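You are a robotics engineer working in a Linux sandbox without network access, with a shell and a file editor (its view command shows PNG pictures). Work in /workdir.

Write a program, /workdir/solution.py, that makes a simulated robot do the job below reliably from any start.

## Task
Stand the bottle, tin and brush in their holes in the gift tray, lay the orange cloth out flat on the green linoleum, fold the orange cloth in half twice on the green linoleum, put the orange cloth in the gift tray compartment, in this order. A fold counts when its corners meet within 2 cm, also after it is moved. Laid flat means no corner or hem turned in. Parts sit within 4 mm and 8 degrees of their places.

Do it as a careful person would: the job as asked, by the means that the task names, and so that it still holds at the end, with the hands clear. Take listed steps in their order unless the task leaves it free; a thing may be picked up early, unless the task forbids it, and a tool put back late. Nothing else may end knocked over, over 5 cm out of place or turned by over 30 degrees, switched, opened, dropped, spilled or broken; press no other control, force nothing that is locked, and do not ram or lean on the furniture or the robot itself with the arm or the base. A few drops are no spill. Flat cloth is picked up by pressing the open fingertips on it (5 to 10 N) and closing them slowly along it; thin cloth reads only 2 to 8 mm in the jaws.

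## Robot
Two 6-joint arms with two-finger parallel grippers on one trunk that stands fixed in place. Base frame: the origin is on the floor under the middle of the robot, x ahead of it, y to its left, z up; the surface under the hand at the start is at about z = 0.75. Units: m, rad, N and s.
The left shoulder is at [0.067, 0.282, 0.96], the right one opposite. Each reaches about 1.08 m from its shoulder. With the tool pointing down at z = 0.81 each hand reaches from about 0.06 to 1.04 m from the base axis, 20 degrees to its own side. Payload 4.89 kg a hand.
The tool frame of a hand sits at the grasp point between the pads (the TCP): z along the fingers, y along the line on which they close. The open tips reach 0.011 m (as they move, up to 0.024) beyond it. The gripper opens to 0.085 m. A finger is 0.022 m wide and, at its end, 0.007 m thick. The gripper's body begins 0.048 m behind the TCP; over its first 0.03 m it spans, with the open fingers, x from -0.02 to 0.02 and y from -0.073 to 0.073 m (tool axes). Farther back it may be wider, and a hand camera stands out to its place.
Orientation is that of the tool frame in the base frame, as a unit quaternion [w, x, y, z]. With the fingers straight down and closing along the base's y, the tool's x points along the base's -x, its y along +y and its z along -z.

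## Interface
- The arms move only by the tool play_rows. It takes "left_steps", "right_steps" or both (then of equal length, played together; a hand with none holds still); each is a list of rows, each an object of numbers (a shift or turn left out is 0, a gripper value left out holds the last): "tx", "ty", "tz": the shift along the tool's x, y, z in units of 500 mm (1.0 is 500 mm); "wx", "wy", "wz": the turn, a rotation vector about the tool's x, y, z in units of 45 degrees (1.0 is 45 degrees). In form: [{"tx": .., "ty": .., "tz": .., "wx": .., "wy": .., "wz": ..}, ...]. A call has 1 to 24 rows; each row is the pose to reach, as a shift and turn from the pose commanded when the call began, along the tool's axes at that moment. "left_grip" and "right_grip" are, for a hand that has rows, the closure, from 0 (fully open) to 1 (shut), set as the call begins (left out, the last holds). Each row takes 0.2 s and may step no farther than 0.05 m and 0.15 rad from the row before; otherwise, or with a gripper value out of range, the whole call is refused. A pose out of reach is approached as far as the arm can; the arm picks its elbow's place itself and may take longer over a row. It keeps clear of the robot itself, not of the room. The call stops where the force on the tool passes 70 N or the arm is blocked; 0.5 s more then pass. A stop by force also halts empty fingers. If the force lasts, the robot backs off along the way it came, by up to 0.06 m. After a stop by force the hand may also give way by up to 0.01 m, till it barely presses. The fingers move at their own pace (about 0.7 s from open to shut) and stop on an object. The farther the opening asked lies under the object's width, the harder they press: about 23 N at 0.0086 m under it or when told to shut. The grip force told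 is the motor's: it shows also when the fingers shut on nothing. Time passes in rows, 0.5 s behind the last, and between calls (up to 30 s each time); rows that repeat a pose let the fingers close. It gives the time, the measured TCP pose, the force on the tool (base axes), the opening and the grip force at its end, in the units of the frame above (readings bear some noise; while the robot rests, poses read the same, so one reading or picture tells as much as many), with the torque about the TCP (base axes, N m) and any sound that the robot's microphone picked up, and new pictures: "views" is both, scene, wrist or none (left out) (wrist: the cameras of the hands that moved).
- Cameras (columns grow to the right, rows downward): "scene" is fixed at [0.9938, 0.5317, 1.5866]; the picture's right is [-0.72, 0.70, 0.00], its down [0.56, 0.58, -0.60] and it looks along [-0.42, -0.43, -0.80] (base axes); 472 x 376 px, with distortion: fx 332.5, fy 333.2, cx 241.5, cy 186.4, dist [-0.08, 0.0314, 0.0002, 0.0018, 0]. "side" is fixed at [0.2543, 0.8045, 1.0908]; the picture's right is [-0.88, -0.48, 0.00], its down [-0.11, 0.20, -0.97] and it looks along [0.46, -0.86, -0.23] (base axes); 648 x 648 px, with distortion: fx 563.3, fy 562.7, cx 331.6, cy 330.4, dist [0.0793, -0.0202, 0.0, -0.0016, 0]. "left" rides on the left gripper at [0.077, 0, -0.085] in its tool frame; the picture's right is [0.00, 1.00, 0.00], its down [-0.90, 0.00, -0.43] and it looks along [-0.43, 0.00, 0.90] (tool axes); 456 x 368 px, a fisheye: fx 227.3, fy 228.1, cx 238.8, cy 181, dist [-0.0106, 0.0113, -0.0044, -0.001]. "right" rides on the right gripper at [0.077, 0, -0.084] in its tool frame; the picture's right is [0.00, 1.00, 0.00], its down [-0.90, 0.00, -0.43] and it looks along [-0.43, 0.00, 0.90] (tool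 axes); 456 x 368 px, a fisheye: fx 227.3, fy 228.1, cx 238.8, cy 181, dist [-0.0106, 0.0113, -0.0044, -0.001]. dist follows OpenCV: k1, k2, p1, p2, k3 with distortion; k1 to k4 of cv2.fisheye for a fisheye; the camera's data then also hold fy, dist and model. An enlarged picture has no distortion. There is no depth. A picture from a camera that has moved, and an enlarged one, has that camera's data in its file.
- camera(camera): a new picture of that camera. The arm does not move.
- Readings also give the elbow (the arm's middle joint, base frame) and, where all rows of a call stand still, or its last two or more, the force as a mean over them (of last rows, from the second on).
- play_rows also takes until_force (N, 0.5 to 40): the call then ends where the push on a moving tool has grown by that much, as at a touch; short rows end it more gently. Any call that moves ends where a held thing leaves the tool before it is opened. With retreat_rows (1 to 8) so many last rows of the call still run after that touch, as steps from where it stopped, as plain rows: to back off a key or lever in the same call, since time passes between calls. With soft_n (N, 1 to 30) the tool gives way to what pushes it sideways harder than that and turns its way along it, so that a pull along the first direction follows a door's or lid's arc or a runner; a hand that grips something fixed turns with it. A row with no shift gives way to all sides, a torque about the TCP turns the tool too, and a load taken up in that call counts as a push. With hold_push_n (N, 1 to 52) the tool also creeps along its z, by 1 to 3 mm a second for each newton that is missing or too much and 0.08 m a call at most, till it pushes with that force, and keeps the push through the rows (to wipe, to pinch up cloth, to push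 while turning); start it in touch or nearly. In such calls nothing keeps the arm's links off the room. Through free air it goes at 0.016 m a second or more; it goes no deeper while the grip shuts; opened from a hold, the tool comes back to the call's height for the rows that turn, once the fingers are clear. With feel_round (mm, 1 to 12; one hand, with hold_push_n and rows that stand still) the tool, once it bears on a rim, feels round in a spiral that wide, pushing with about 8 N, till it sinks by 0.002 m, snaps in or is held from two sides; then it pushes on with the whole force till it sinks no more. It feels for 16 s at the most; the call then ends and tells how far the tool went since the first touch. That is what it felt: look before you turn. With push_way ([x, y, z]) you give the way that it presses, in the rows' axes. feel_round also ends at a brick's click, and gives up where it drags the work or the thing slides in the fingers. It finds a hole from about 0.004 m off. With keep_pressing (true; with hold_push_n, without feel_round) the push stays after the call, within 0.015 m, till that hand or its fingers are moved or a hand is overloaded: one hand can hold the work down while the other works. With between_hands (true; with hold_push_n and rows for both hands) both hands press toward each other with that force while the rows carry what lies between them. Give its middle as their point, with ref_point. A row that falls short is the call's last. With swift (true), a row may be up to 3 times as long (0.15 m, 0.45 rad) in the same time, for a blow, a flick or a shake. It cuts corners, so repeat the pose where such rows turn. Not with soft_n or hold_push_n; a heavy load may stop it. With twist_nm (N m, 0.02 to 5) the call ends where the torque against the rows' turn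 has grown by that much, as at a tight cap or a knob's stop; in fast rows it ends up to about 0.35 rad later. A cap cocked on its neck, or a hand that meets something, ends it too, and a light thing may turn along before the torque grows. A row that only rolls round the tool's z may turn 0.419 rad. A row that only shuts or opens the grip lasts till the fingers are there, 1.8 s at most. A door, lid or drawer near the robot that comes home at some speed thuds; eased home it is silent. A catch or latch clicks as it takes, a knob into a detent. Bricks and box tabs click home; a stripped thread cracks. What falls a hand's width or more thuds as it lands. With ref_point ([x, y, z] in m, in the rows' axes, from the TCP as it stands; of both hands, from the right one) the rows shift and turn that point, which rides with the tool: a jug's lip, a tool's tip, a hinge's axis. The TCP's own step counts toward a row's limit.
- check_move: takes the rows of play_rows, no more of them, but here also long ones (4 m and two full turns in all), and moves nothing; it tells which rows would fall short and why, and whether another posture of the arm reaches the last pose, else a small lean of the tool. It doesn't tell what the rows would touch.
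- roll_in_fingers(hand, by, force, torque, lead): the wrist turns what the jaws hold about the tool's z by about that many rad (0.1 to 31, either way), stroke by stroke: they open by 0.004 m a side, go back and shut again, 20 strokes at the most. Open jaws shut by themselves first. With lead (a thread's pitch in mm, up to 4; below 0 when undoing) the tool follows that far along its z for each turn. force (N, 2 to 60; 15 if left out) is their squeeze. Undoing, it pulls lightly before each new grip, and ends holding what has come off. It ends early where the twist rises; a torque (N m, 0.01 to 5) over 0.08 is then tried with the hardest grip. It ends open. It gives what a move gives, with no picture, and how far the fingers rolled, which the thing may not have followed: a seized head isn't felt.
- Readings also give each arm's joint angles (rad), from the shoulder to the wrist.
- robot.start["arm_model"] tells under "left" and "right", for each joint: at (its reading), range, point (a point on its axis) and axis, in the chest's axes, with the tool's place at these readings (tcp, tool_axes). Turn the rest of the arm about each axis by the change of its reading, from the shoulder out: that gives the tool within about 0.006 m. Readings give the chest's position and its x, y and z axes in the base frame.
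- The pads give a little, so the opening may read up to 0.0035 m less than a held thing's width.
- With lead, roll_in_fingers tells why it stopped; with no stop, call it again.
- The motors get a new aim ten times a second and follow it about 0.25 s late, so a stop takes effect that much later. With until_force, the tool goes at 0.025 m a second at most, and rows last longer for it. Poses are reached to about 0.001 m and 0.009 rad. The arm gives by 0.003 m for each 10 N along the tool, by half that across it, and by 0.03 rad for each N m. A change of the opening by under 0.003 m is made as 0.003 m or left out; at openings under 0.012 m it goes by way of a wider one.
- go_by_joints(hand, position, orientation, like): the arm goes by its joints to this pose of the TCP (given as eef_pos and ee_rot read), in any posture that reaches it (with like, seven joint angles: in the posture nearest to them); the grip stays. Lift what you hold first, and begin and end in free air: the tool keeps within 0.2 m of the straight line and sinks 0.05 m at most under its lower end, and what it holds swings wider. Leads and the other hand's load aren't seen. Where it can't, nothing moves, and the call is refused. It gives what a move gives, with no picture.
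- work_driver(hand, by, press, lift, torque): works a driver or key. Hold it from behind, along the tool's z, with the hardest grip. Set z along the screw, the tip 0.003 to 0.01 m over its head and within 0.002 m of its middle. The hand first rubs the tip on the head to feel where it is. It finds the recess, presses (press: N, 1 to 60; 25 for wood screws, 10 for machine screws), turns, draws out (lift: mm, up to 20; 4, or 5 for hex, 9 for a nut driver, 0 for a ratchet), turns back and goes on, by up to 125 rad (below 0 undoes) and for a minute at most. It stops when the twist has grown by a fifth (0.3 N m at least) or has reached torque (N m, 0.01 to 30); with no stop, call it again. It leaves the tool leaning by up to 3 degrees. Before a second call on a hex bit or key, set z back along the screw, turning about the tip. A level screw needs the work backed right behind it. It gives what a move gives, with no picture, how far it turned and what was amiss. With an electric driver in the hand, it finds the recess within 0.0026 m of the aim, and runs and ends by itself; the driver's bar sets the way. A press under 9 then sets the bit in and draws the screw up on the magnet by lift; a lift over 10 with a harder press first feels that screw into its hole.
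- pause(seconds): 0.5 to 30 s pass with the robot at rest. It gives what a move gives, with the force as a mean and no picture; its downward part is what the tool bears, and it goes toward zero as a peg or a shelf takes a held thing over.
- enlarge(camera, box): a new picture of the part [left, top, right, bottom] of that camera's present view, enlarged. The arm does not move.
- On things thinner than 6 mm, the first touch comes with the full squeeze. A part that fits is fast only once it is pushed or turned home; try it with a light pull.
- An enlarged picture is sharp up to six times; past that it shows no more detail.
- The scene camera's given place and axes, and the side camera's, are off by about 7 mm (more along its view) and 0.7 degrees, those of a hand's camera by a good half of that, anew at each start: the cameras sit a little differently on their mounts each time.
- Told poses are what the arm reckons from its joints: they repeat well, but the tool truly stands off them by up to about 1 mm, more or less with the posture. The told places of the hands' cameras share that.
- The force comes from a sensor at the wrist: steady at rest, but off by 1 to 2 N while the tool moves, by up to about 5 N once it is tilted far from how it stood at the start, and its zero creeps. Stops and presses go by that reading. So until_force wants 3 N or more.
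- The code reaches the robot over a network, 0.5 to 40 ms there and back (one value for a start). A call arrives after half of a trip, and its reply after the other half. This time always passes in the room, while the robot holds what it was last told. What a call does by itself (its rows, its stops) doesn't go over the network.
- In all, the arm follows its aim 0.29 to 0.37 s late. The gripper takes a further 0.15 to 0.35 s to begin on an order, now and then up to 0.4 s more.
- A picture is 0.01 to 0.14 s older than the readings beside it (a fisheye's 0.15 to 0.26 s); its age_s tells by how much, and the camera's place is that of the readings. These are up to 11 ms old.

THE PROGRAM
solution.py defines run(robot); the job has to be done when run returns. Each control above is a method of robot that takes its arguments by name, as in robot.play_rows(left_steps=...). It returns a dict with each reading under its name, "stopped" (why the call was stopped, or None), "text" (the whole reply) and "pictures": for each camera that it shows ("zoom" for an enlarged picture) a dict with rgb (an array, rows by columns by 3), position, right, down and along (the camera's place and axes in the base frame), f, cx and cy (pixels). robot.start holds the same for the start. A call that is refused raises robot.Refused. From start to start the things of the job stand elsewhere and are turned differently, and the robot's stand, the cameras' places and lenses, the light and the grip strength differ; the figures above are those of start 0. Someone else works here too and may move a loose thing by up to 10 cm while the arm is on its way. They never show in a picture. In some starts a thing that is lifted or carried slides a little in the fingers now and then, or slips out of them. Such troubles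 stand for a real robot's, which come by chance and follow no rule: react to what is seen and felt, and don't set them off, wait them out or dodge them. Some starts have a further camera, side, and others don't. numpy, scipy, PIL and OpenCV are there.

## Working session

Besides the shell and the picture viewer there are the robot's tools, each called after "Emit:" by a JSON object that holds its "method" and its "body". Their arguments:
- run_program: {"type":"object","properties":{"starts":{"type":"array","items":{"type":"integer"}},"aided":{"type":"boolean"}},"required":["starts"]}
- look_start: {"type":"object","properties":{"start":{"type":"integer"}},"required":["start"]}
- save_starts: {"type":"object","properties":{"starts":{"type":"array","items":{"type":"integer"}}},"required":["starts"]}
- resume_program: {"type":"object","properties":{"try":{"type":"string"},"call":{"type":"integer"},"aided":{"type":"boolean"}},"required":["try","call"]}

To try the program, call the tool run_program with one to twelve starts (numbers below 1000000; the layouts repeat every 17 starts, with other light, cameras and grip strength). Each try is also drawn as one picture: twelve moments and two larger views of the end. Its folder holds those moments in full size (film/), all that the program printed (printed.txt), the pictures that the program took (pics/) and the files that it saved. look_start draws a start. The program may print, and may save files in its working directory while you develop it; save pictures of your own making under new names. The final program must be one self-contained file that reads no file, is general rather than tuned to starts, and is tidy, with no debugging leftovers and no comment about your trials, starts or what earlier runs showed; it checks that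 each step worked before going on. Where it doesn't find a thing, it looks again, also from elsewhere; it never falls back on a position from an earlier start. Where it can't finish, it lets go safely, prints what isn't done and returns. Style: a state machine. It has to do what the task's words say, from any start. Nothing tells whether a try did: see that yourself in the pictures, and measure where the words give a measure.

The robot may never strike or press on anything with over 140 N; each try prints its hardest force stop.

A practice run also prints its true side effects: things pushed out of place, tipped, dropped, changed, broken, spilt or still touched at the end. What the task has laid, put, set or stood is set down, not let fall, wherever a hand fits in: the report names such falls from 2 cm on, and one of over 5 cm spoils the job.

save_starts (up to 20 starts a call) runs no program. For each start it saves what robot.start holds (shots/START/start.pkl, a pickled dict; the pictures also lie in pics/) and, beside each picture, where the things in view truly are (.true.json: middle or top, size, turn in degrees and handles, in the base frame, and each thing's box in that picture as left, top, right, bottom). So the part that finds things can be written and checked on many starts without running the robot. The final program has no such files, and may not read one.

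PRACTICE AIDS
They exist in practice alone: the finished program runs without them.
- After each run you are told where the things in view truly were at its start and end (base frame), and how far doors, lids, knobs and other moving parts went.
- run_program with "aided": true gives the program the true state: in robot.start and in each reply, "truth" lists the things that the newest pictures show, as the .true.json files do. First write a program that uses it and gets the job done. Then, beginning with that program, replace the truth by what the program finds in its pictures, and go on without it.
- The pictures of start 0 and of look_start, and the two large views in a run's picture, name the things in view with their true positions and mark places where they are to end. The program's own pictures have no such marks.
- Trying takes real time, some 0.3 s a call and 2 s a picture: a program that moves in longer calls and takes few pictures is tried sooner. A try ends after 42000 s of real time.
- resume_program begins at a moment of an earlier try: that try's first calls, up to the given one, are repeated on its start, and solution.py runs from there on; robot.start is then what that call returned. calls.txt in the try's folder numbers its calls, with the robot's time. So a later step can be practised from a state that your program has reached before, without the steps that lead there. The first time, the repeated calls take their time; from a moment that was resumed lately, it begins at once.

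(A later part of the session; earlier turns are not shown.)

```bash
cd /workdir; cat dev/core.py dev/bench.py
```

```text
import time

import cv2
import numpy as np
from scipy import ndimage
from scipy.optimize import least_squares
from scipy.spatial.transform import Rotation

HANDS = ("left", "right")
UP = np.array([0.0, 0.0, 1.0])
DOWN = np.diag([-1.0, 1.0, -1.0])
FULL_OPENING = 0.0853
TABLE = 0.75


# ---------------------------------------------------------------- geometry

def unit(v):
    v = np.asarray(v, float)
    return v / (np.linalg.norm(v) + 1e-12)


def norm(v):
    return float(np.linalg.norm(v))


def heading(v):
    return float(np.arctan2(v[1], v[0]))


def way(angle):
    return np.array([np.cos(angle), np.sin(angle)])


def across(v):
    """The vector turned a quarter turn to the left."""
    return np.array([-v[1], v[0]])


def wrap(angle, period=2 * np.pi):
    return (angle + period / 2) % period - period / 2


def at(xy, z):
    return np.array([xy[0], xy[1], z], float)


def spin(rotvec):
    return Rotation.from_rotvec(rotvec).as_matrix()


def tool(yaw=0.0, pitch=0.0):
    """Fingers down, turned by yaw and swung forward by pitch about the line on which they close."""
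    return spin(UP * yaw) @ spin([0, -pitch, 0]) @ DOWN


def leaned(rot, toward, angle):
    """The orientation with the fingers swung by angle toward a level direction."""
    return spin(-angle * at(across(unit(toward)), 0)) @ rot


def facing(toward, dip, camera):
    """Fingers one over the other, pointing along a level direction and dipped; the camera to the left (1) or right (-1)."""
    return leaned(tool(heading(toward) - camera * np.pi / 2), toward, np.pi / 2 - dip)


def yaw_of(rot):
    return wrap(heading(rot[:, 1]) - np.pi / 2)


def turn_between(start, end):
    """The turn from one orientation to another in tool axes, the way round that the wrist can go."""
    turn = Rotation.from_matrix(start.T @ end).as_rotvec()
    swing = yaw_of(end) - yaw_of(start)
    if abs(swing) > 2 and (start @ turn)[2] * swing < 0:
        turn = turn * (1 - 2 * np.pi / norm(turn))
    return turn


def tip_reach(opening):
    """How far the finger tips stand out beyond the TCP at this opening."""
    return float(np.interp(opening, [0, 0.02, 0.038, 0.06, 0.08, 0.0853],
                           [0.0245, 0.0245, 0.023, 0.0193, 0.013, 0.011]))


def gripper_boxes(opening):
    """One half of the gripper as boxes: spans along the tool's x, y and z."""
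    w, tip = opening / 2, tip_reach(opening)
    return [((-0.011, 0.011), (w, w + 0.007), (tip - 0.04, tip)),
            ((-0.011, 0.011), (w, w + 0.015), (tip - 0.04, tip - 0.018)),
            ((-0.018, 0.018), (w, w + 0.030), (tip - 0.06, tip - 0.040)),
            ((-0.02, 0.02), (0, max(0.062, w + 0.031)), (-0.078, -0.048))]


def lattice(spans, spacing=0.01):
    axes = [np.linspace(low, high, int((high - low) / spacing) + 2) for low, high in spans]
    return np.stack(np.meshgrid(*axes), -1).reshape(-1, len(spans))


# ---------------------------------------------------------------- arms

class Arms:
    """Moves both arms in base coordinates and keeps the newest readings."""

    def __init__(self, robot):
        self.robot = robot
        self.last = robot.start
        self.moved = False
        self.links = {h: self._links(h) for h in HANDS}

    def _links(self, hand):
        model = self.robot.start["arm_model"][hand]
        point = np.array(model["point"]) + self.robot.start["chest position"]
        side = unit(model["axis"][1])
        flat = lambda v: norm(v - side * (v @ side))
        return dict(base=point[0], offset=float((point[6] - point[0]) @ side),
                    length=flat(point[3] - point[0]) + flat(point[4] - point[3]),
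                    wrist=flat(point[6] - point[4] - UP * (point[6][2] - point[4][2])),
                    hand=float(point[4][2] - model["tcp"][2] - self.robot.start["chest position"][2]))

    def _wrist(self, hand, pos, rot):
        """Where the forearm ends, the way from there to the wrist, and the way from the wrist to the tool's axis."""
        link = self.links[hand]
        wrist = np.asarray(pos) - link["hand"] * rot[:, 2]
        out = (wrist - link["base"])[:2]
        side = at(across(way(heading(out) - np.arcsin(np.clip(link["offset"] / norm(out), -1, 1)))), 0)
        ahead = unit(np.cross(rot[:, 2], side)) * link["wrist"]
        return wrist - link["offset"] * side - ahead, link["offset"] * side, ahead

    def spare_reach(self, hand, pos, rot):
        """How much farther the arm could stretch at this pose; below 0 it is out of reach."""
        return self.links[hand]["length"] - norm(self._wrist(hand, pos, rot)[0] - self.links[hand]["base"])

    def body(self, hand, pos, rot, opening):
        """The gripper, its camera and the wrist at a pose as balls: rows of x, y, z and radius."""
        half = np.vstack([lattice(box) for box in gripper_boxes(opening)])
        skin = np.c_[np.vstack([half, half * [1, -1, 1]]), np.zeros(2 * len(half))]
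        core = [(0.077, 0, -0.095, 0.028), (0.045, 0, -0.1, 0.025)] + [(0, 0, -z, 0.045) for z in np.arange(0.1, 0.26, 0.03)]
        balls = np.vstack([skin, core])
        balls[:, :3] = pos + balls[:, :3] @ rot.T
        end, side, ahead = self._wrist(hand, pos, rot)
        back = unit(at(self.links[hand]["base"] - end, 0))
        wrist = [end + side * t for t in np.arange(-0.2, 1.2, 0.15)] + [end + side + ahead / 2]
        wrist += [end + back * t for t in (0.04, 0.08, 0.12)]
        return np.vstack([balls, np.c_[wrist, np.full(len(wrist), 0.045)]])

    def pos(self, hand):
        return np.array(self.last[hand + "_eef_pos"], float)

    def rot(self, hand):
        w, x, y, z = self.last[hand + "_ee_rot"]
        return Rotation.from_quat([x, y, z, w]).as_matrix()

    def opening(self, hand):
        return float(self.last[hand + "_width"])

    def force(self, hand):
        return np.array(self.last[hand + "_force"], float)

    def tips(self, hand):
        return self.pos(hand) + self.rot(hand)[:, 2] * tip_reach(self.opening(hand))

    def call(self, name, **args):
        reply = getattr(self.robot, name)(**args)
        if "left_eef_pos" in reply:
            self.last = reply
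        self.moved = name == "play_rows"
        return reply

    def _rows(self, hand, poses):
        pos, rot = self.pos(hand), self.rot(hand)
        rows = []
        for p, r in poses:
            shift = rot.T @ (p - pos) / 0.5
            turn = Rotation.from_matrix(rot.T @ r).as_rotvec() / (np.pi / 4)
            rows.append(dict(zip(("tx", "ty", "tz", "wx", "wy", "wz"), map(float, np.r_[shift, turn]))))
        return rows

    @staticmethod
    def _grips(hands, opening):
        if opening is None:
            return {}
        if not isinstance(opening, dict):
            opening = dict.fromkeys(hands, opening)
        return {h + "_grip": float(np.clip(1 - w / FULL_OPENING, 0, 1)) for h, w in opening.items()}

    def go(self, *stops, step=0.047, rest=0, opening=None, **options):
        """Goes through the stops: dicts of hand -> (position, orientation or None), with a step of their own if given."""
        hands = [h for h in HANDS if any(h in stop for stop in stops)]
        now = {h: (self.pos(h), self.rot(h)) for h in hands}
        path = {h: [] for h in hands}
        for stop in stops:
            legs, count = {}, 0
            for h in hands:
                p, r = stop.get(h, now[h])
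                p, r = np.asarray(p, float), now[h][1] if r is None else r
                turn = turn_between(now[h][1], r)
                legs[h] = (now[h], p - now[h][0], turn)
                rows = max(norm(p - now[h][0]) / stop.get("step", step), norm(turn) / (0.3 if options.get("swift") else 0.14))
                count = max(count, int(np.ceil(rows - 0.01)))
                now[h] = (p, r)
            for h, ((p, r), shift, turn) in legs.items():
                path[h] += [(p + shift * k / count, r @ spin(turn * k / count)) for k in range(1, count + 1)]
        for h in hands:
            path[h] += [now[h]] * max(rest, not path[h])
        for first in range(0, len(path[hands[0]]), 24):
            rows = {h + "_steps": self._rows(h, path[h][first:first + 24]) for h in hands}
            reply = self.call("play_rows", **rows, **self._grips(hands, opening), **options)
            if reply.get("stopped"):
                break
            opening = None
        return reply

    def grip(self, hands, opening, rows=1, **options):
        steps = {h + "_steps": [{}] * rows for h in hands}
        return self.call("play_rows", **steps, **self._grips(hands, opening), **options)


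# ---------------------------------------------------------------- pictures

def project(pic, points):
    """The pixels at which points of the base frame appear in a picture."""
    d = np.asarray(points, float) - pic["position"]
    x, y, z = d @ pic["right"], d @ pic["down"], d @ pic["along"]
    k = pic.get("dist")
    if pic.get("model") == "fisheye":
        r = np.hypot(x, y) + 1e-12
        t = np.arctan2(r, z)
        t = t * np.polyval([k[3], k[2], k[1], k[0], 1], t * t)
        u, v = x / r * t, y / r * t
    else:
        z = np.maximum(z, 1e-3)
        u, v = x / z, y / z
        if k is not None:
            r2 = np.minimum(u * u + v * v, 4)
            gain = np.polyval([k[4], k[1], k[0], 1], r2)
            u, v = (u * gain + 2 * k[2] * u * v + k[3] * (r2 + 2 * u * u),
                    v * gain + k[2] * (r2 + 2 * v * v) + 2 * k[3] * u * v)
    return np.stack([pic["cx"] + pic["f"] * u, pic["cy"] + pic.get("fy", pic["f"]) * v], -1)


class Plan:
    """A picture redrawn as seen from straight above on one level: rows follow x, columns y."""

    def __init__(self, pic, centre, half, z, cell=0.001):
        half = np.broadcast_to(half, 2)
        self.origin, self.cell, self.z = np.asarray(centre[:2], float) - half, cell, z
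        self.eye = np.asarray(pic["position"])
        rows, cols = np.mgrid[:int(2 * half[0] / cell) + 1, :int(2 * half[1] / cell) + 1]
        self.xy = self.place(np.stack([cols, rows], -1))
        self.uv = project(pic, np.dstack([self.xy, np.full(rows.shape, z)])).astype(np.float32)
        self.rgb = self.redraw(pic["rgb"])
        self.seen = self.redraw(pic.get("free", np.ones(pic["rgb"].shape[:2])).astype(np.float32)) > 0.99

    def redraw(self, image):
        return cv2.remap(np.ascontiguousarray(image), self.uv[..., 0], self.uv[..., 1], cv2.INTER_LINEAR)

    def place(self, pixels):
        return self.origin + np.asarray(pixels, float)[..., ::-1] * self.cell

    def pixel(self, xy):
        return ((np.asarray(xy, float)[..., :2] - self.origin) / self.cell)[..., ::-1]

    def sample(self, image, xy):
        pixels = self.pixel(xy)
        return ndimage.map_coordinates(image.astype(np.float32), [pixels[..., 1].ravel(), pixels[..., 0].ravel()],
                                       order=1).reshape(pixels.shape[:-1])


def tints(rgb, blur=0.8):
    """Redness, yellowness and brightness of each pixel."""
    smooth = cv2.GaussianBlur(rgb.astype(np.float32), (0, 0), blur) + 2
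    r, g, b = np.moveaxis(np.log(smooth), -1, 0)
    return np.dstack([r - g, g - b, np.log(smooth.max(-1))])


def free_view(pic, pos, rot, opening):
    """The pixels of a hand's picture that its own gripper does not cover."""
    free = np.ones(pic["rgb"].shape[:2], np.uint8)
    for box in gripper_boxes(opening):
        grid = lattice(np.array(box) + [-0.002, 0.002])
        for side in (1, -1):
            pixels = np.clip(project(pic, pos + (grid * [1, side, 1]) @ rot.T), -2e4, 2e4)
            cv2.fillConvexPoly(free, cv2.convexHull(pixels.astype(np.int32)), 0)
    return (free > 0) & (cv2.blur(pic["rgb"].max(-1), (3, 3)) > 6)


# ---------------------------------------------------------------- the work place

class Trouble(Exception):
    """A step did not work out."""


class NotSeen(Trouble):
    """A thing is not in the picture."""


class Bench:
    """What stands where, and how the hands get about without touching it."""

    def __init__(self, robot):
        self.arms = Arms(robot)
        self.eyes = Eyes(self.arms)
        self.lino = None
        self.things = {}

    def on_lino(self, x, y):
        return self.lino + (x, y)

    def others(self, *names):
        return {name: pose for name, pose in self.things.items() if name not in names}

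    def room(self, hand, pos, rot, opening, things):
        """How well a pose keeps clear of things and within reach, in metres up to 0.02."""
        spare = self.arms.spare_reach(hand, pos, rot)
        return min(0.02, 2 * spare, clearance(self.arms.body(hand, pos, rot, opening), things))

    def overhead(self, hand, xy, height, yaw=0.0, opening=FULL_OPENING):
        """A pose with the hand's camera at this height, as nearly over xy as reach and room allow."""
        home = unit(self.arms.links[hand]["base"][:2] - xy)
        options = [(0.1 * short + 0.1 * rise + 0.003 * abs(turn), short, rise, turn) for short in np.arange(0, 0.5, 0.02)
                   for rise in (0, 0.06, 0.15) for turn in (0, 0.5, -0.5, 1, -1) if abs(yaw + turn) < 2]
        for _, short, rise, turn in sorted(options):
            rot = tool(yaw + turn)
            pos = at(xy + home * short, height + rise) - rot @ self.eyes.mount[hand]["position"]
            if self.arms.spare_reach(hand, pos, rot) > 0.01 and self.room(hand, pos, rot, opening, self.things) > 0.015:
                return pos, rot
        raise Trouble("there is no room to look from")

    def route(self, hand, pos, rot, opening=None, load=None, ignore=()):
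        """Stops that take a hand, and the balls that it carries, to a pose: as low as keeps clear of things."""
        start, turned = self.arms.pos(hand), self.arms.rot(hand)
        turn, things = turn_between(turned, rot), self.others(*ignore)
        opening = max(self.arms.opening(hand), opening or 0)

        def gap(p, r):
            balls = self.arms.body(hand, p, r, opening)
            if load is not None:
                balls = np.vstack([balls, np.c_[p + (load[:, :3] - start) @ turned @ r.T, load[:, 3]]])
            return clearance(balls, things)

        need = min(0.018, gap(pos, rot) - 0.002)
        shares = np.linspace(0, 1, int(max(norm(pos - start) / 0.03, norm(turn) / 0.25)) + 2)
        low, high = sorted((start[2], pos[2]))
        for level in [low] + [high + rise for rise in (0, 0.015, 0.03, 0.05, 0.08, 0.12, 0.18, 0.26)]:
            first, last = at(start, max(start[2], level)), at(pos, max(pos[2], level))
            if all(gap(first + (last - first) * t, turned @ spin(turn * t)) > need for t in shares):
                break
        return [{hand: leg} for leg in ((first, turned), (last, rot), (pos, rot))]

    def travel(self, opening=None, **goals):
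        """Takes empty hands to their poses, at the same time."""
        if not goals:
            return
        routes = [self.route(hand, *goal, opening) for hand, goal in goals.items()]
        stops = [{h: leg for stop in legs for h, leg in stop.items()} for legs in zip(*routes)]
        self.move(*stops, step=0.08, opening=opening, swift=True)

    def move(self, *stops, **options):
        """A move that nothing is meant to stop."""
        reply = self.arms.go(*stops, **options)
        if reply.get("stopped"):
            raise Trouble("a move was stopped: " + str(reply["stopped"]))
        for hand in set(HANDS) & set(stops[-1]):
            if norm(self.arms.pos(hand) - stops[-1][hand][0]) > 0.012:
                raise Trouble(f"the {hand} hand fell short of its place")

    def lift_off(self, hands, height):
        """Raises hands that may still brush against something."""
        goals = {h: (self.arms.pos(h) + UP * height, None) for h in hands}
        for _ in range(3):
            if not self.arms.go(goals).get("stopped"):
                break

    def parked(self, hand):
        return at(self.on_lino(-0.2, 0.42 if hand == "left" else -0.3), 1.05), tool()

    def find_lino(self):
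        pics = []
        for camera in ("scene", *HANDS):
            pic = self.eyes.wide(camera)
            pic["lino"] = self.eyes.tint[camera] = lino_tint(pic, (0.75, 0.0), (0.25, 0.45))
            pics += [pic] * bool(pic["lino"][0] < -0.08)
        pose, score = locate("lino", pics, (0.75, 0.0), (0.25, 0.4), cell=0.005) if pics else (None, 0)
        if score < 0.2:
            raise Trouble("the linoleum is not to be seen")
        self.lino = pose.xy

    def survey(self):
        """Looks the table over at three turns of the hands, puts their cameras right and notes what stands where."""
        centres = dict(left=self.on_lino(-0.02, 0.24), right=self.on_lino(-0.04, -0.34))
        wide, close = {h: [] for h in HANDS}, {h: [] for h in HANDS}
        self.eyes.fix = {h: np.zeros(6) for h in HANDS}
        first = -1 if yaw_of(self.arms.rot("right")) < 0 else 1
        for yaw, aside, z in ((1.3 * first, 0.06, 1.09), (0, -0.08, 1.14), (-1.3 * first, 0.0, 1.07)):
            self.travel(FULL_OPENING, left=(at(centres["left"] + (0, aside / 2), z - 0.07), tool(yaw)),
                        right=(at(centres["right"] + (0, aside), z), tool(yaw)))
            for hand in HANDS:
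                wide[hand].append(self.eyes.wide(hand))
                close[hand].append(self.eyes.close(hand, centres[hand], 0.18))
        for hand in HANDS:
            self.eyes.fix[hand], marks = mount_error(close[hand], centres[hand], 0.2)
            if marks < 25:
                raise Trouble(f"the {hand} camera shows too few marks on the table")
            self.eyes.tint[hand] = np.median([lino_tint(pic, self.lino, 0.17) for pic in wide[hand]], 0)
            wide[hand] = [dict(remounted(pic, self.eyes.fix[hand]), lino=self.eyes.tint[hand]) for pic in wide[hand]]
        self.lino = np.median([fit_edges("lino", pic, Pose(self.lino), (0.04, 0.015, 0.004))[0].xy for pic in wide["left"]], 0)
        for name, pics in (("chair", wide["right"]), ("scrap", wide["right"])):
            pose, score = locate(name, pics, self.on_lino(0.05, -0.55), (0.3, 0.3), cell=0.005)
            if score > 0.3:
                self.things[name] = pose
        for name in ("tray", *HOLES):
            self.spot(name, wide["right"], self.on_lino(0.05, -0.3), (0.27, 0.4))

    def spot(self, name, pics, centre, half, base=TABLE):
        """Notes a thing's pose if the pictures show it."""
        if name == "tray":
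            pose, _ = locate(name, pics, centre, half, cell=0.005)
            pose, score = max((fit_edges(name, pic, Pose(pose.xy, pose.yaw + flip), (0.015, 0.007, 0.003))
                               for pic in pics for flip in (0, np.pi)), key=lambda fit: fit[1])
        else:
            pose, score = locate(name, pics, centre, half, base, 0.001 if np.max(half) < 0.05 else 0.002)
        if score > 0.4:
            self.things[name] = pose
        return score > 0.4

    def seek(self, name):
        """Looks for a thing from one place after another, beginning where it was last seen."""
        places = [self.on_lino(x, y) for x, y in ((-0.08, -0.3), (0.1, -0.2), (-0.08, -0.1), (0.08, -0.45), (-0.1, -0.5))]
        if name in self.things:
            places.insert(0, self.things[name].xy - (0.04, 0))
        for xy in places:
            self.travel(FULL_OPENING, right=self.overhead("right", xy, 1.14))
            if self.spot(name, [self.eyes.wide("right")], xy, 0.25):
                return
        self.things.pop(name, None)
        raise Trouble(f"the {name} is not to be seen")
```

```bash
cd /workdir; cat dev/calib.py dev/things.py
```

```text
# ---------------------------------------------------------------- hand cameras

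AXES = ("right", "down", "along")


def remounted(pic, fix):
    """The picture with its camera shifted by fix[:3] and turned by fix[3:], both in the axes of its tool."""
    turn = pic["tool"] @ spin(fix[3:]) @ pic["tool"].T
    return dict(pic, position=pic["position"] + pic["tool"] @ fix[:3], **{a: turn @ pic[a] for a in AXES})


def crest(before, top, after):
    """Where a parabola through three values has its top, counted from the middle one."""
    return 0.5 * (before - after) / (before - 2 * top + after - 1e-9)


def table_matches(one, other, centre, half):
    """Pairs of places at which two pictures show the same mark on the table."""
    plans = [Plan(pic, centre, half, TABLE) for pic in (one, other)]
    greys = [cv2.cvtColor(plan.rgb, cv2.COLOR_RGB2GRAY).astype(np.float32) for plan in plans]
    greys = [cv2.GaussianBlur(g, (0, 0), 0.8) - cv2.GaussianBlur(g, (0, 0), 5) for g in greys]
    size, roam = 12, 20
    usable = (tints(plans[0].rgb)[..., 0] < 0.4) & (plans[0].rgb.max(-1) > 60) & plans[0].seen & plans[1].seen
    usable = ndimage.minimum_filter(usable, 2 * size + 5)
    usable[:size + roam] = usable[-size - roam:] = usable[:, :size + roam] = usable[:, -size - roam:] = False
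    marks = cv2.goodFeaturesToTrack(greys[0], 150, 0.005, 10, mask=usable.astype(np.uint8), blockSize=15)
    pairs = []
    for col, row in ([] if marks is None else marks[:, 0].astype(int)):
        patch, field = [g[row - r:row + r + 1, col - r:col + r + 1] for g, r in zip(greys, (size, size + roam))]
        score = cv2.matchTemplate(field, patch, cv2.TM_CCOEFF_NORMED)
        i, j = np.unravel_index(np.argmax(score), score.shape)
        if score[i, j] > 0.8 and 0 < min(i, j) and max(i, j) < 2 * roam:
            shift = np.array([j + crest(*score[i, j - 1:j + 2]), i + crest(*score[i - 1:i + 2, j])]) - roam
            pairs.append([at(plans[0].place(np.array([col, row]) + d), TABLE) for d in (0, shift)])
    return np.array(pairs).reshape(-1, 2, 3)


def mount_error(pics, centre, half):
    """How a hand's camera is off its told place, from pictures of one piece of table at several turns."""
    links = [(a, b, table_matches(a, b, centre, half)) for i, a in enumerate(pics) for b in pics[:i]]
    spread = np.array([0.003] * 3 + [0.006] * 3)

    def landed(pic, points, fix):
        eye = pic["position"] + pic["tool"] @ fix[:3]
        rays = (points - pic["position"]) @ pic["tool"] @ spin(fix[3:]).T @ pic["tool"].T
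        return (eye + rays * (TABLE - eye[2]) / rays[:, 2:])[:, :2]

    def gaps(fix):
        return np.vstack([landed(a, pairs[:, 0], fix) - landed(b, pairs[:, 1], fix) for a, b, pairs in links])

    best = np.zeros(6)
    if len(gaps(best)) < 30:
        return best, 0
    for scale in np.repeat([0.01, 0.004, 0.002, 0.001], 4):
        weight = 1 / (1 + np.sum(gaps(best) ** 2, 1, keepdims=True) / scale ** 2)
        best = least_squares(lambda fix: np.r_[(gaps(fix) * weight).ravel() / 0.001, fix / spread],
                             best, x_scale=spread, max_nfev=3).x
    return best, int(np.sum(np.linalg.norm(gaps(best), axis=1) < 0.001))


# ---------------------------------------------------------------- things

LINO = 0.19
TRAY_TOP = TABLE + 0.03
TRAY_HALF = (0.103, 0.136)
COMPARTMENT = ((0.0, 0.0335), (0.0965, 0.0965))
HOLES = {"bottle": ((-0.069, -0.099), 0.0183), "tin": ((-0.0072, -0.099), 0.026),
         "brush": ((0.0655, -0.099), (0.028, 0.0135))}

# Redness, yellowness and brightness over those of the linoleum, and how far each may stray.
COLOURS = {
    "lino": ((0.0, 0.0, -0.05), (0.11, 0.09, 0.5)),
    "oak": ((0.47, 0.19, 0.33), (0.09, 0.09, 0.3)),
    "cap": ((0.32, -0.09, -0.6), (0.1, 0.085, 0.42)),
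    "glass": ((0.80, 0.52, -0.55), (0.18, 0.28, 0.45)),
    "lid": ((0.42, 0.56, 0.45), (0.16, 0.24, 0.35)),
    "handle": ((0.66, 0.20, 0.25), (0.11, 0.14, 0.32)),
    "seat": ((0.38, 0.10, 0.24), (0.06, 0.08, 0.2)),
    "walnut": ((0.68, 0.24, -0.2), (0.16, 0.18, 0.45)),
    "scrap": ((1.1, -0.03, 0.0), (0.35, 0.14, 0.5)),
}


def outside(points, size, middle=(0, 0)):
    """How far points lie outside a circle (size: its radius) or a rectangle (size: half of its sides)."""
    d = np.asarray(points) - middle
    if np.isscalar(size):
        return np.linalg.norm(d, axis=-1) - size
    d = np.abs(d) - size
    return np.linalg.norm(np.maximum(d, 0), axis=-1) + np.minimum(d.max(-1), 0)


def rim(size, middle=(0, 0), spacing=0.002):
    """Points on such a circle or rectangle, and the ways that lead out of it there."""
    if np.isscalar(size):
        normals = way(np.linspace(0, 2 * np.pi, int(2 * np.pi * size / spacing), endpoint=False)).T
        return middle + size * normals, normals
    points, normals = [], []
    for n in np.array([[1, 0], [0, 1], [-1, 0], [0, -1]]):
        length = abs(across(n) @ size)
        for t in np.linspace(-0.85, 0.85, int(1.7 * length / spacing)):
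            points.append(middle + n * size + across(n) * length * t)
            normals.append(n)
    return np.array(points), np.array(normals, float)


class Pose:
    """Where a thing stands, how it is turned, and the level of its foot."""

    def __init__(self, xy, yaw=0.0, base=TABLE):
        self.xy, self.yaw, self.base = np.array(xy[:2], float), float(yaw), base
        self.axes = np.array([way(yaw), across(way(yaw))])

    def world(self, points):
        return self.xy + np.asarray(points) @ self.axes

    def local(self, points):
        return (np.asarray(points)[..., :2] - self.xy) @ self.axes.T


# What a thing shows from above: (height, colour, size, middle, band of distances from its rim, weight).
LOOKS = {
    "lino": [(0, "lino", (LINO, LINO), (0, 0), (-0.03, 0), 1), (0, "lino", (LINO, LINO), (0, 0), (0, 0.02), -1)],
    "tray": [(0.03, "oak", TRAY_HALF, (0, 0), (-1, 0), 1), (0.03, "oak", TRAY_HALF, (0, 0), (0.003, 0.03), -0.7)],
    "bottle": [(0.089, "cap", 0.0105, (0, 0), (-1, -0.002), 0.65), (0.089, "cap", 0.0105, (0, 0), (0.003, 0.008), -0.5),
               (0.06, "glass", 0.0175, (0, 0), (-0.006, 0), 0.6)],
    "tin": [(0.03, "lid", 0.02, (0, 0), (-1, -0.001), 1), (0.03, "lid", 0.02, (0, 0), (0.002, 0.012), -0.8)],
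    "brush": [(0.038, "handle", (0.03, 0.014), (0, 0), (-1, -0.001), 1),
              (0.038, "handle", (0.03, 0.014), (0, 0), (0.003, 0.012), -0.9)],
    "scrap": [(0.025, "scrap", (0.0425, 0.0825), (0, 0), (-1, 0), 1),
              (0.025, "scrap", (0.0425, 0.0825), (0, 0), (0.003, 0.02), -0.7)],
    "chair": [(0.091, "seat", (0.078, 0.05), (0, -0.02), (-1, 0), 0.6),
              (0.091, "seat", (0.078, 0.07), (0, 0), (0.005, 0.02), -0.3),
              (0.222, "walnut", (0.078, 0.01), (0, 0.05), (-1, 0), 0.6),
              (0.222, "walnut", (0.078, 0.01), (0, 0.05), (0.015, 0.03), -0.3)],
}
TURNS = {"lino": [0], "bottle": [0], "tin": [0], "tray": range(0, 180, 4), "brush": range(0, 180, 10),
         "scrap": range(0, 180, 10), "chair": range(0, 360, 10)}


def likeness(pic, colour):
    middle, stray = COLOURS[colour]
    d = (tints(pic["rgb"], 0.6) - pic["lino"] - middle) / stray
    return (1 / (1 + np.sum(d ** 4, -1))).astype(np.float32)


def locate(name, pics, centre, half, base=TABLE, cell=0.002):
    """The pose within half of centre at which the pictures best show this thing, and how well (up to about 1)."""
    reach = int(max(norm(size) + norm(middle) + band[1] for _, _, size, middle, band, _ in LOOKS[name]) / cell) + 1
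    span = np.asarray(half) + reach * cell
    maps = {}
    for height, colour in {look[:2] for look in LOOKS[name]}:
        plans = [Plan(pic, centre, span, base + height, cell) for pic in pics]
        total = sum(plan.redraw(likeness(pic, colour)) * plan.seen for plan, pic in zip(plans, pics))
        maps[height, colour] = ((total + 0.025) / (sum(plan.seen for plan in plans) + 0.1)).astype(np.float32)
    grid = np.moveaxis(np.mgrid[-reach:reach + 1, -reach:reach + 1], 0, -1) * cell
    best = (-1.0, None)
    for yaw in np.radians(TURNS[name]):
        points, score = Pose((0, 0), yaw).local(grid), 0
        for height, colour, size, middle, band, weight in LOOKS[name]:
            d = outside(points, size, middle)
            kernel = ((band[0] <= d) & (d <= band[1])).astype(np.float32)
            score = score + weight * cv2.matchTemplate(maps[height, colour], kernel / kernel.sum(), cv2.TM_CCORR)
        row, col = np.unravel_index(np.argmax(score), score.shape)
        if score[row, col] > best[0]:
            best = (float(score[row, col]), Pose(plans[0].place([col + reach, row + reach]), yaw, base))
    return best[1], best[0]


def tray_edges():
    rims = [rim(size, middle) for middle, size in HOLES.values()]
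    rims.append(rim(COMPARTMENT[1], COMPARTMENT[0], 0.008))
    points, normals = rim(TRAY_HALF, spacing=0.008)
    return np.vstack([p for p, _ in rims] + [points]), np.vstack([-n for _, n in rims] + [normals])


# Edges on a thing's top: height, points, the ways in which the picture falls off there, and the tints that fall.
EDGES = {
    "lino": (0, *rim((LINO, LINO), spacing=0.006), (-1, 0, 0)),
    "tray": (0.03, *tray_edges(), (0, 0, 1)),
    "bottle": (0.089, *rim(0.0105, spacing=0.001), (-1, -0.7, 0)),
    "tin": (0.03, *rim(0.02), (0, 1, 0)),
    "brush": (0.035, *rim((0.03, 0.014), spacing=0.0015), (1.5, 0.5, 0)),
}


def fit_edges(name, pic, pose, searches=(0.006, 0.003, 0.0015)):
    """Draws a pose onto the thing's edges in a picture; also gives the share of the edges in view that agree."""
    height, points, normals, mix = EDGES[name]
    image = tints(pic["rgb"], 0.7) @ np.array(mix, np.float32)
    free, eye = pic["free"].astype(np.float32), pic["position"]
    level, turns, rises = pose.base + height, len(TURNS[name]) > 1, name == "tray"
    for search in np.repeat(searches, 2):
        steps = np.arange(-search - 0.001, search + 0.0011, 0.00025)
        out, edge = normals @ pose.axes, pose.world(points)
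        xy = edge[:, None] + out[:, None] * steps[:, None]
        uv = project(pic, np.dstack([xy, np.full(xy.shape[:2], level)])).astype(np.float32)
        profile, seen = [cv2.remap(im, uv[..., 0], uv[..., 1], cv2.INTER_LINEAR) for im in (image, free)]
        fall = (profile[:, :-8] - profile[:, 8:] + profile[:, 2:-6] - profile[:, 6:-2]) / 1.5
        seen = seen.min(1) > 0.99
        gap, strong = steps[np.argmax(fall, 1) + 4], seen & (fall.max(1) > 0.05)
        if strong.sum() < 15:
            return pose, 0.0
        arm = edge - pose.xy
        slope = np.c_[out, turns * (arm[:, 0] * out[:, 1] - arm[:, 1] * out[:, 0]),
                      (rises and search < 0.01) * np.sum((edge - eye[:2]) * out, 1) / (eye[2] - level)]
        move = np.zeros(4)
        for scale in (search, search / 2, search / 4, search / 4):
            weight = strong / (1 + ((gap - slope @ move) / scale) ** 2)
            move = np.linalg.lstsq(np.vstack([slope * weight[:, None], np.diag([0.1, 0.1, 0.001, 0.3])]),
                                   np.r_[gap * weight, 0, 0, 0, 0.3 * (pose.base + height - level)], rcond=None)[0]
        pose, level = Pose(pose.xy + move[:2], pose.yaw + move[2], pose.base), level + move[3]
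    fit_edges.level = level
    return pose, float(np.sum(strong & (np.abs(gap - slope @ move) < 0.001)) / max(seen.sum(), 0.5 * len(seen)))


def lino_tint(pic, centre, half):
    """The tints of the largest evenly green patch on the table."""
    plan = Plan(pic, centre, half, TABLE, 0.004)
    tint = plan.redraw(tints(pic["rgb"]))
    green = np.clip(0.1 - tint[..., 0], 0, 0.4) * (tint[..., 1] > -0.05) * plan.seen
    row, col = np.unravel_index(np.argmax(cv2.blur(green.astype(np.float32), (25, 25))), green.shape)
    patch = tint[max(row - 12, 0):row + 13, max(col - 12, 0):col + 13].reshape(-1, 3)
    return np.median(patch, 0)


# The room that a thing takes up: (size, middle, height).
SOLIDS = {
    "bottle": [(0.0175, (0, 0), 0.072), (0.011, (0, 0), 0.089)],
    "tin": [(0.025, (0, 0), 0.03)],
    "brush": [((0.03, 0.014), (0, 0), 0.04)],
    "tray": [(TRAY_HALF, (0, 0), 0.03)],
    "scrap": [((0.0475, 0.0875), (0, 0), 0.03)],
    "chair": [((0.08, 0.072), (0, 0), 0.095), ((0.08, 0.014), (0, 0.05), 0.255)],
}


def clearance(balls, things):
    """The least gap between balls (x, y, z, radius) and things (name -> pose)."""
    least = 1.0
    for name, pose in things.items():
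        for size, middle, height in SOLIDS[name]:
            beside, over = outside(pose.local(balls), size, middle), balls[:, 2] - pose.base - height
            gap = np.where((beside > 0) & (over > 0), np.hypot(beside, over), np.maximum(beside, over))
            least = min(least, float(np.min(gap - balls[:, 3])))
    return least


def skin(name, pose):
    """A thing's foot and top as balls."""
    return np.vstack([np.c_[pose.world(points), np.full(len(points), pose.base + z), np.zeros(len(points))]
                      for size, middle, height in SOLIDS[name] for z in (0, height)
                      for points in [rim(size, middle, 0.008)[0]]])


class Eyes:
    """Takes pictures, with the hands' cameras put right and the colours measured against the linoleum."""

    def __init__(self, arms):
        self.arms, self.tint = arms, {}
        self.fix = {h: np.zeros(6) for h in HANDS}
        self.mount = {}
        for hand in HANDS:
            pic, rot = arms.robot.start["pictures"][hand], arms.rot(hand)
            self.mount[hand] = dict(pic, position=rot.T @ (pic["position"] - arms.pos(hand)),
                                    **{a: rot.T @ pic[a] for a in AXES})

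    def dressed(self, pic, camera):
        pic = dict(pic, lino=self.tint.get(camera), free=np.ones(pic["rgb"].shape[:2], bool))
        if camera in HANDS:
            pic = remounted(dict(pic, tool=self.arms.rot(camera)), self.fix[camera])
            pic["free"] = free_view(pic, self.arms.pos(camera), pic["tool"], self.arms.opening(camera))
        return pic

    def _take(self, name, **args):
        if self.arms.moved:
            time.sleep(0.3)
        return self.arms.call(name, **args)["pictures"]

    def wide(self, camera):
        return self.dressed(self._take("camera", camera=camera)[camera], camera)

    def close(self, hand, centre, half, z=TABLE):
        """An enlarged picture of a level patch."""
        half = np.broadcast_to(half, 2)
        patch = np.array([at(centre[:2] + half * (i, j), z) for i in (-1, 0, 1) for j in (-1, 0, 1)])
        pixels = project(self.mount[hand], (patch - self.arms.pos(hand)) @ self.arms.rot(hand))
        height, width = self.mount[hand]["rgb"].shape[:2]
        low = np.clip(pixels.min(0), (0.08 * width, 0), (0.7 * width, 0.6 * height))
        high = np.clip(pixels.max(0), low + 60, (0.94 * width, 0.82 * height))
        return self.dressed(self._take("enlarge", camera=hand, box=[int(v) for v in (*low, *high)])["zoom"], hand)
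```

```bash
cd /workdir; cat dev/parts.py dev/clothvis.py
```

```text
# ---------------------------------------------------------------- the tray and its parts

# Height, depth of the hole, height of the finger tips in the grasp, and the grasps: (turn against the thing, width).
PARTS = {
    "bottle": dict(height=0.089, depth=0.022, tips=0.030, grasps=[(0, 0.035)]),
    "tin": dict(height=0.03, depth=0.014, tips=0.017, grasps=[(0, 0.05)]),
    "brush": dict(height=0.04, depth=0.018, tips=0.024, grasps=[(0, 0.028), (np.pi / 2, 0.06)]),
}
CLOTH_PLACE = (-0.033, 0.038)


class Tray:
    """Stands the parts in the gift tray and slides it about."""

    def __init__(self, bench):
        self.bench, self.arms, self.eyes, self.things = bench, bench.arms, bench.eyes, bench.things
        self.filled = []
        self.shifted = np.zeros(2)

    def seat(self, name):
        tray = self.things["tray"]
        return Pose(tray.world(HOLES[name][0]), tray.yaw, TRAY_TOP - PARTS[name]["depth"])

    def sight(self, pic):
        """Takes the tray's pose anew from a picture, if it is still about where it was."""
        pose, score = fit_edges("tray", pic, self.things["tray"], (0.008, 0.004, 0.002))
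        if score > 0.5:
            self.things["tray"] = pose
            self.things.update({name: self.seat(name) for name in self.filled})
        return score > 0.5

    def find(self):
        if "tray" not in self.things or not self.sight(self.eyes.wide("right")):
            self.bench.seek("tray")
            self.things.update({name: self.seat(name) for name in self.filled})

    @staticmethod
    def _hold(name, pose, yaw, pitch, width):
        """The tool's pose in a grasp of the part."""
        rot = tool(yaw, pitch)
        pad = at(pose.xy, pose.base + PARTS[name]["tips"] + 0.007 + 0.009 * abs(pitch))
        return pad - rot[:, 2] * (tip_reach(width) - 0.007), rot

    def _best_yaw(self, name, pose, grasp, pitch, spare, things):
        turn, width = grasp
        yaws = np.arange(-1.8, 1.81, 0.3)
        if name == "brush":
            yaws = [y for y in wrap(pose.yaw + turn + np.array([0, np.pi])) if abs(y) < 2.2]

        def worth(yaw):
            pos, rot = self._hold(name, pose, yaw, pitch, width)
            reach = self.arms.spare_reach("right", pos + UP * 0.05, rot)
            return min(self.bench.room("right", pos, rot, width + spare, things), 2 * reach) - 0.001 * abs(yaw)

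        return max((worth(yaw), yaw) for yaw in yaws)

    def _plan(self, name):
        """The roomiest way to take a part and set it in: grasp, pitch and the tool's yaw at the part."""
        plans = []
        for pitch in (0, 0.15, -0.15, 0.3, 0.45):
            for rank, grasp in enumerate(PARTS[name]["grasps"]):
                take = self._best_yaw(name, self.things[name], grasp, pitch, 0.024, self.bench.others(name))
                give = self._best_yaw(name, self.seat(name), grasp, pitch, 0.012, self.bench.others(name, "tray"))
                plans.append((min(take[0], give[0]) - 0.02 * abs(pitch) - 0.004 * rank, grasp, pitch, take[1]))
            if max(plans)[0] > 0.011:
                break
        return max(plans)[1:]

    def _measure(self, name, yaw=0.0):
        """Looks straight down on a part for its exact pose."""
        for _ in range(4):
            guess, top = self.things[name], PARTS[name]["height"]
            self.bench.travel(FULL_OPENING, right=self.bench.overhead("right", guess.xy, TABLE + top + 0.19, yaw))
            pic = self.eyes.close("right", guess.xy, 0.055, guess.base + top)
            if self.bench.spot(name, [pic], guess.xy, 0.025, guess.base):
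                self.things[name], score = fit_edges(name, pic, self.things[name], (0.003, 0.0015))
                if score > 0.5:
                    return
            elif not self.bench.spot(name, [self.eyes.wide("right")], guess.xy, 0.15):
                self.bench.seek(name)
        raise Trouble(f"the {name} does not show clearly")

    def take(self, name):
        """Grasps a part; gives the grasp and the tool's pitch."""
        arms, part = self.arms, PARTS[name]
        if name not in self.things:
            self.bench.seek(name)
        self._measure(name, np.clip(self._plan(name)[2], -1.5, 1.5))
        grasp, pitch, yaw = self._plan(name)
        pose, width = self.things[name], grasp[1]
        pos, rot = self._hold(name, pose, yaw, pitch, width)
        self.bench.travel(min(width + 0.024, FULL_OPENING), right=(pos + UP * (part["height"] - part["tips"] + 0.015), rot))
        still, score = locate(name, [dict(self.eyes.wide("right"))], pose.xy, 0.012, pose.base, 0.001)
        if score < 0.3 or norm(still.xy - pose.xy) > 0.005:
            raise Trouble(f"the {name} has been moved")
        self.bench.move(dict(right=(pos, rot)), step=0.02, until_force=6)
        arms.grip(["right"], width - 0.012)
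        if abs(arms.opening("right") - width) > 0.005:
            raise Trouble(f"the {name} is not in the fingers")
        return grasp, pitch

    def set_in(self, name, grasp, pitch):
        """Carries the part to its hole and lowers it in."""
        arms, depth, width = self.arms, PARTS[name]["depth"], grasp[1]
        load = skin(name, self.things[name])
        load = np.c_[(load[:, :3] - arms.pos("right")) @ arms.rot("right"), load[:, 3]]
        for _ in range(3):
            yaw = self._best_yaw(name, self.seat(name), grasp, pitch, 0.012, self.bench.others(name, "tray"))[1]
            pos, rot = self._hold(name, self.seat(name), yaw, pitch, width)
            carried = np.c_[arms.pos("right") + load[:, :3] @ arms.rot("right").T, load[:, 3]]
            stops = self.bench.route("right", pos + UP * (depth + 0.02), rot, load=carried, ignore=[name])
            self.bench.move(*stops, step=0.04)
            before = self.things["tray"]
            if not self.sight(self.eyes.wide("right")):
                if not self.bench.spot("tray", [self.eyes.wide("right")], before.xy, 0.14):
                    break
                self.things.update({other: self.seat(other) for other in self.filled})
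            elif norm(self.things["tray"].xy - before.xy) < 0.01:
                self.sight(self.eyes.close("right", self.seat(name).xy, 0.09, TRAY_TOP))
                yaw += (self.things["tray"].yaw - before.yaw) * (name == "brush")
                return self._sink(name, *self._hold(name, self.seat(name), yaw, pitch, width), width)
        raise Trouble("the tray does not show clearly")

    def _sink(self, name, pos, rot, width):
        arms, depth = self.arms, PARTS[name]["depth"]
        push = dict(push_way=[float(v) for v in rot.T @ -UP])
        self.bench.move(dict(right=(pos + UP * (depth + 0.012), rot)), step=0.02)
        arms.go(dict(right=(pos - UP * 0.01, rot)), step=0.004, until_force=4)
        if arms.pos("right")[2] > pos[2] + 0.004:
            arms.grip(["right"], None, 3, hold_push_n=9, feel_round=5, **push)
        if arms.pos("right")[2] > pos[2] + depth * 0.6 + 0.002:
            raise Trouble(f"the {name} does not go into its hole")
        arms.grip(["right"], width + 0.012)
        self.things[name] = self.seat(name)
        self.bench.move(dict(right=(arms.pos("right") + UP * (PARTS[name]["height"] - PARTS[name]["tips"] + 0.02), None)), step=0.03)

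    def check(self, name):
        """Looks whether the part stands in its hole."""
        self._measure(name, np.clip(yaw_of(self.arms.rot("right")), -1.5, 1.5))
        self.find()
        pose, seat = self.things[name], self.seat(name)
        if norm(pose.xy - seat.xy) > 0.0035 or name == "brush" and abs(wrap(pose.yaw - seat.yaw, np.pi)) > 0.12:
            raise Trouble(f"the {name} does not stand in its hole")
        self.filled.append(name)

    def _free_shift(self, wanted):
        """The shortest free slide after which the tray stands as wanted; failing that, the one that comes nearest."""
        tray, things = self.things["tray"], self.bench.others("tray", *self.filled)
        rim_balls = skin("tray", tray)[::2]
        need = min(0.015, clearance(rim_balls, things) - 0.002)
        best = (wanted(tray), np.zeros(2))
        for angle in np.radians(range(0, 360, 10)):
            for length in np.arange(0.01, 0.24, 0.01):
                shift = way(angle) * length
                balls = rim_balls + (*shift, 0, 0)
                if clearance(balls, things) < need or balls[:, 0].min() < self.bench.lino[0] - LINO:
                    break
                cost = wanted(Pose(tray.xy + shift, tray.yaw)) + 0.05 * length
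                best = min(best, (cost, shift), key=lambda option: option[0])
        return best[1]

    def shift_for_reach(self):
        def short(tray):
            return max(0, 0.012 - min(self.arms.spare_reach("right", at(tray.world(middle), 0.85), tool())
                                      for middle, _ in HOLES.values()))
        return self._free_shift(short) if short(self.things["tray"]) > 0.008 else np.zeros(2)

    def shift_for_cloth(self):
        place, points = self.bench.on_lino(*CLOTH_PLACE), rim(TRAY_HALF, spacing=0.01)[0] * 1.02
        points = np.vstack([points, lattice([(-h, h) for h in TRAY_HALF], 1)])

        def crowding(tray):
            reach = self.arms.spare_reach("right", at(tray.world(COMPARTMENT[0]), 0.82), tool())
            return max(0, 0.05 - outside(tray.world(points), (CLOTH / 2, CLOTH / 2), place).min()) + max(0, -reach)
        return self._free_shift(crowding) if crowding(self.things["tray"]) > 0.012 else np.zeros(2)

    def slide(self, shift):
        """Takes the tray by a wall of its compartment and slides it over the table."""
        arms, tray = self.arms, self.things["tray"]
        points, normals = rim(np.add(COMPARTMENT[1], 0.003), COMPARTMENT[0], 0.02)
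        options = []
        for point, normal in zip(points, normals):
            if normal[1] >= 0 and abs(across(normal) @ (point - COMPARTMENT[0])) < 0.07:
                for pitch in (0, 0.25, -0.25):
                    yaw = wrap(heading(normal @ tray.axes) - np.pi / 2, np.pi)
                    rot, xy = tool(yaw, pitch), tray.world(point)
                    pos = at(xy, TABLE + 0.014) - rot[:, 2] * tip_reach(0)
                    room = min(self.bench.room("right", pos + UP * 0.04, rot, 0.04, {}),
                               self.bench.room("right", pos, rot, 0.04, self.bench.others("tray")),
                               self.bench.room("right", pos + at(shift, 0), rot, 0.03, self.bench.others("tray", *self.filled)))
                    lever = abs(across(unit(shift)) @ (xy - tray.xy))
                    options.append((room - 0.1 * lever - 0.01 * abs(pitch), len(options), point, yaw, pitch))
        point, yaw, pitch = max(options)[2:]
        rot = tool(yaw, pitch)
        self.bench.travel(0.04, right=(at(tray.world(point), TRAY_TOP + 0.05) - rot[:, 2] * tip_reach(0), rot))
        if not self.sight(self.eyes.wide("right")):
            raise Trouble("the tray has been moved")
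        tray = self.things["tray"]
        pos = at(tray.world(point), TABLE + 0.014) - rot[:, 2] * tip_reach(0)
        self.bench.move(dict(right=(pos + UP * 0.025, rot)))
        self.bench.move(dict(right=(pos, rot)), step=0.01, until_force=8)
        arms.grip(["right"], 0)
        if not 0.002 < arms.opening("right") < 0.011:
            raise Trouble("the tray's wall is not in the fingers")
        start = arms.pos("right")
        arms.go(dict(right=(start + at(shift, 0), None)), step=0.014)
        went = (arms.pos("right") - start)[:2]
        arms.grip(["right"], 0.03)
        self.things["tray"] = Pose(tray.xy + went, tray.yaw)
        self.things.update({name: self.seat(name) for name in self.filled})
        self.bench.move(dict(right=(arms.pos("right") + UP * 0.07, None)))
        self.find()
        self.shifted += self.things["tray"].xy - tray.xy


# ---------------------------------------------------------------- seeing the cloth

CLOTH = 0.28


def fit_line(points):
    middle = points.mean(0)
    direction = np.linalg.svd(points - middle, full_matrices=False)[2][0]
    return middle, direction * np.sign(direction @ (points[-1] - points[0]))


def cloth_mask(plan, pic, lino):
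    """The largest orange patch of a plan."""
    red, yellow, bright = np.moveaxis(plan.redraw(tints(pic["rgb"])) - pic["lino"], -1, 0)
    warmth, on_lino = red + yellow, outside(plan.xy, (LINO, LINO), lino) < -0.004
    green = ndimage.maximum_filter(warmth < 0.25, int(0.008 / plan.cell) + 1) & on_lino
    warm = (warmth > np.where(green, 0.62, 0.88)) & (yellow > 0.15) & plan.seen
    labels, count = ndimage.label(ndimage.binary_opening(warm))
    orange = ndimage.sum((red > 0.62) & (yellow > 0.45) & (bright > -0.35), labels, np.arange(count + 1))
    orange[0] = 0
    disc = cv2.getStructuringElement(cv2.MORPH_ELLIPSE, (2 * int(0.006 / plan.cell) + 1,) * 2)
    mask = cv2.morphologyEx((labels == np.argmax(orange)).astype(np.uint8), cv2.MORPH_CLOSE, disc)
    return ndimage.binary_fill_holes(mask) & (orange.max() * plan.cell ** 2 > 0.002)


class Corner:
    """A place where the cloth's outline turns sharply; its hems are the two ways along the outline."""

    def __init__(self, sheet, index):
        self.index, runs = index, [sheet.straight_run(index, sense) for sense in (1, -1)]
        (a, u), (b, v) = [fit_line(sheet.stretch(index, sense * 3, sense * min(run, 34))) for sense, run in zip((1, -1), runs)]
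        tip = a + u * np.linalg.lstsq(np.c_[u, -v], b - a, rcond=None)[0][0]
        self.blunt = float(np.linalg.norm(sheet.line - tip, axis=1).min())
        self.xy = tip if self.blunt < 0.004 else sheet.line[index]
        self.hems, self.inward, self.run = (u, v), unit(u + v), min(runs) / 1000
        self.angle = float(np.arccos(np.clip(u @ v, -1, 1)))
        patch = self.xy + lattice([(0.003, 0.03)] * 2, 0.002) @ np.array([u, v])
        self.shading = float(np.std(sheet.plan.sample(sheet.bright, patch)))
        self.flaw = (abs(self.angle - np.pi / 2) / 0.25 + max(0, self.blunt - 0.002) / 0.0015
                     + self.shading / 0.08 + max(0, 0.05 - self.run) / 0.02)


class Sheet:
    """The cloth as a picture shows it: its outline in steps of a millimetre, with the cloth on its left."""

    def __init__(self, pic, centre, half, lino, z=TABLE + 0.002):
        self.plan = plan = Plan(pic, centre, half, z)
        self.mask = cloth_mask(plan, pic, lino)
        self.area = float(self.mask.sum()) * plan.cell ** 2
        if not self.area:
            raise NotSeen("the cloth is not in the picture")
        self.bright = plan.redraw(tints(pic["rgb"], 1.5)[..., 2])
        border = max(cv2.findContours(self.mask.astype(np.uint8), cv2.RETR_EXTERNAL, cv2.CHAIN_APPROX_NONE)[0], key=len)
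        line = ndimage.gaussian_filter1d(plan.place(border[:, 0]), 1.0, axis=0, mode="wrap")
        if np.sum(line[:, 0] * np.roll(line[:, 1], -1) - line[:, 1] * np.roll(line[:, 0], -1)) < 0:
            line = line[::-1]
        line = np.vstack([line, line[:1]])
        run = np.r_[0, np.cumsum(np.linalg.norm(np.diff(line, axis=0), axis=1))]
        self.line = np.stack([np.interp(np.arange(0, run[-1], 0.001), run, line[:, k]) for k in (0, 1)], -1)
        self.middle = plan.xy[self.mask].mean(0)
        self.hidden = plan.sample(ndimage.minimum_filter(plan.seen, 9, mode="constant"), self.line) < 0.5
        ahead, behind = np.roll(self.line, -12, 0) - self.line, self.line - np.roll(self.line, 12, 0)
        turn = np.arctan2(behind[:, 0] * ahead[:, 1] - behind[:, 1] * ahead[:, 0], np.sum(ahead * behind, 1))
        sharp = (turn > 0.6) & (turn == ndimage.maximum_filter1d(turn, 21, mode="wrap")) & ~self.hidden
        self.corners = [Corner(self, int(i)) for i in np.flatnonzero(sharp)]

    def stretch(self, index, first, last):
        """A piece of the outline, counted from index."""
        return self.line[(index + np.arange(first, last, np.sign(last - first))) % len(self.line)]

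    def straight_run(self, index, sense):
        """For how many millimetres from index on the outline stays near a straight chord."""
        best = 8
        for count in range(12, min(300, len(self.line) // 2), 4):
            part = self.stretch(index, 3 * sense, count * sense)
            if np.abs((part - part[0]) @ across(unit(part[-1] - part[0]))).max() > 0.002 + count * 2.7e-5:
                break
            best = count
        return best

    def square(self):
        """The four corners, against the clock from the near right one, if the cloth lies out flat; else None."""
        box = cv2.boxPoints(cv2.minAreaRect(self.line.astype(np.float32) * 1000)) / 1000
        if len(self.corners) < 4 or self.hidden.any():
            return None
        corners = [min(self.corners, key=lambda c: norm(c.xy - point)) for point in box]
        corners.sort(key=lambda c: heading(c.xy - self.middle))
        xy = np.array([c.xy for c in corners])
        sides = np.roll(xy, -1, 0) - xy
        lengths = np.linalg.norm(sides, axis=1)
        bulge = np.abs(np.min([(self.line - p) @ across(unit(side)) for p, side in zip(xy, sides)], 0)).max()
        self.report = (lengths, bulge, norm(xy[0] - xy[2]) - norm(xy[1] - xy[3]), [c.flaw for c in corners], self.area / CLOTH ** 2)
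        flat = (lengths.min() > CLOTH - 0.012 and bulge < 0.007 and max(c.flaw for c in corners) < 2.2
                and abs(norm(xy[0] - xy[2]) - norm(xy[1] - xy[3])) < 0.02)
        return corners if flat else None

    def hem_pairs(self):
        """Pairs of clean corners, left one first, that are the two ends of one hem; the cleanest pair first."""
        pairs = []
        for left in self.corners:
            for right in self.corners:
                span = left.xy - right.xy
                facing = min(max(u @ unit(span) for u in right.hems), max(-u @ unit(span) for u in left.hems))
                if CLOTH - 0.05 < norm(span) < CLOTH + 0.015 and unit(span)[1] > 0.6 and facing > 0.9:
                    pairs.append((max(left.flaw, right.flaw) + (CLOTH - norm(span)) / 0.02, len(pairs), left, right))
        return [pair[2:] for pair in sorted(pairs) if pair[0] < 4.5]
```

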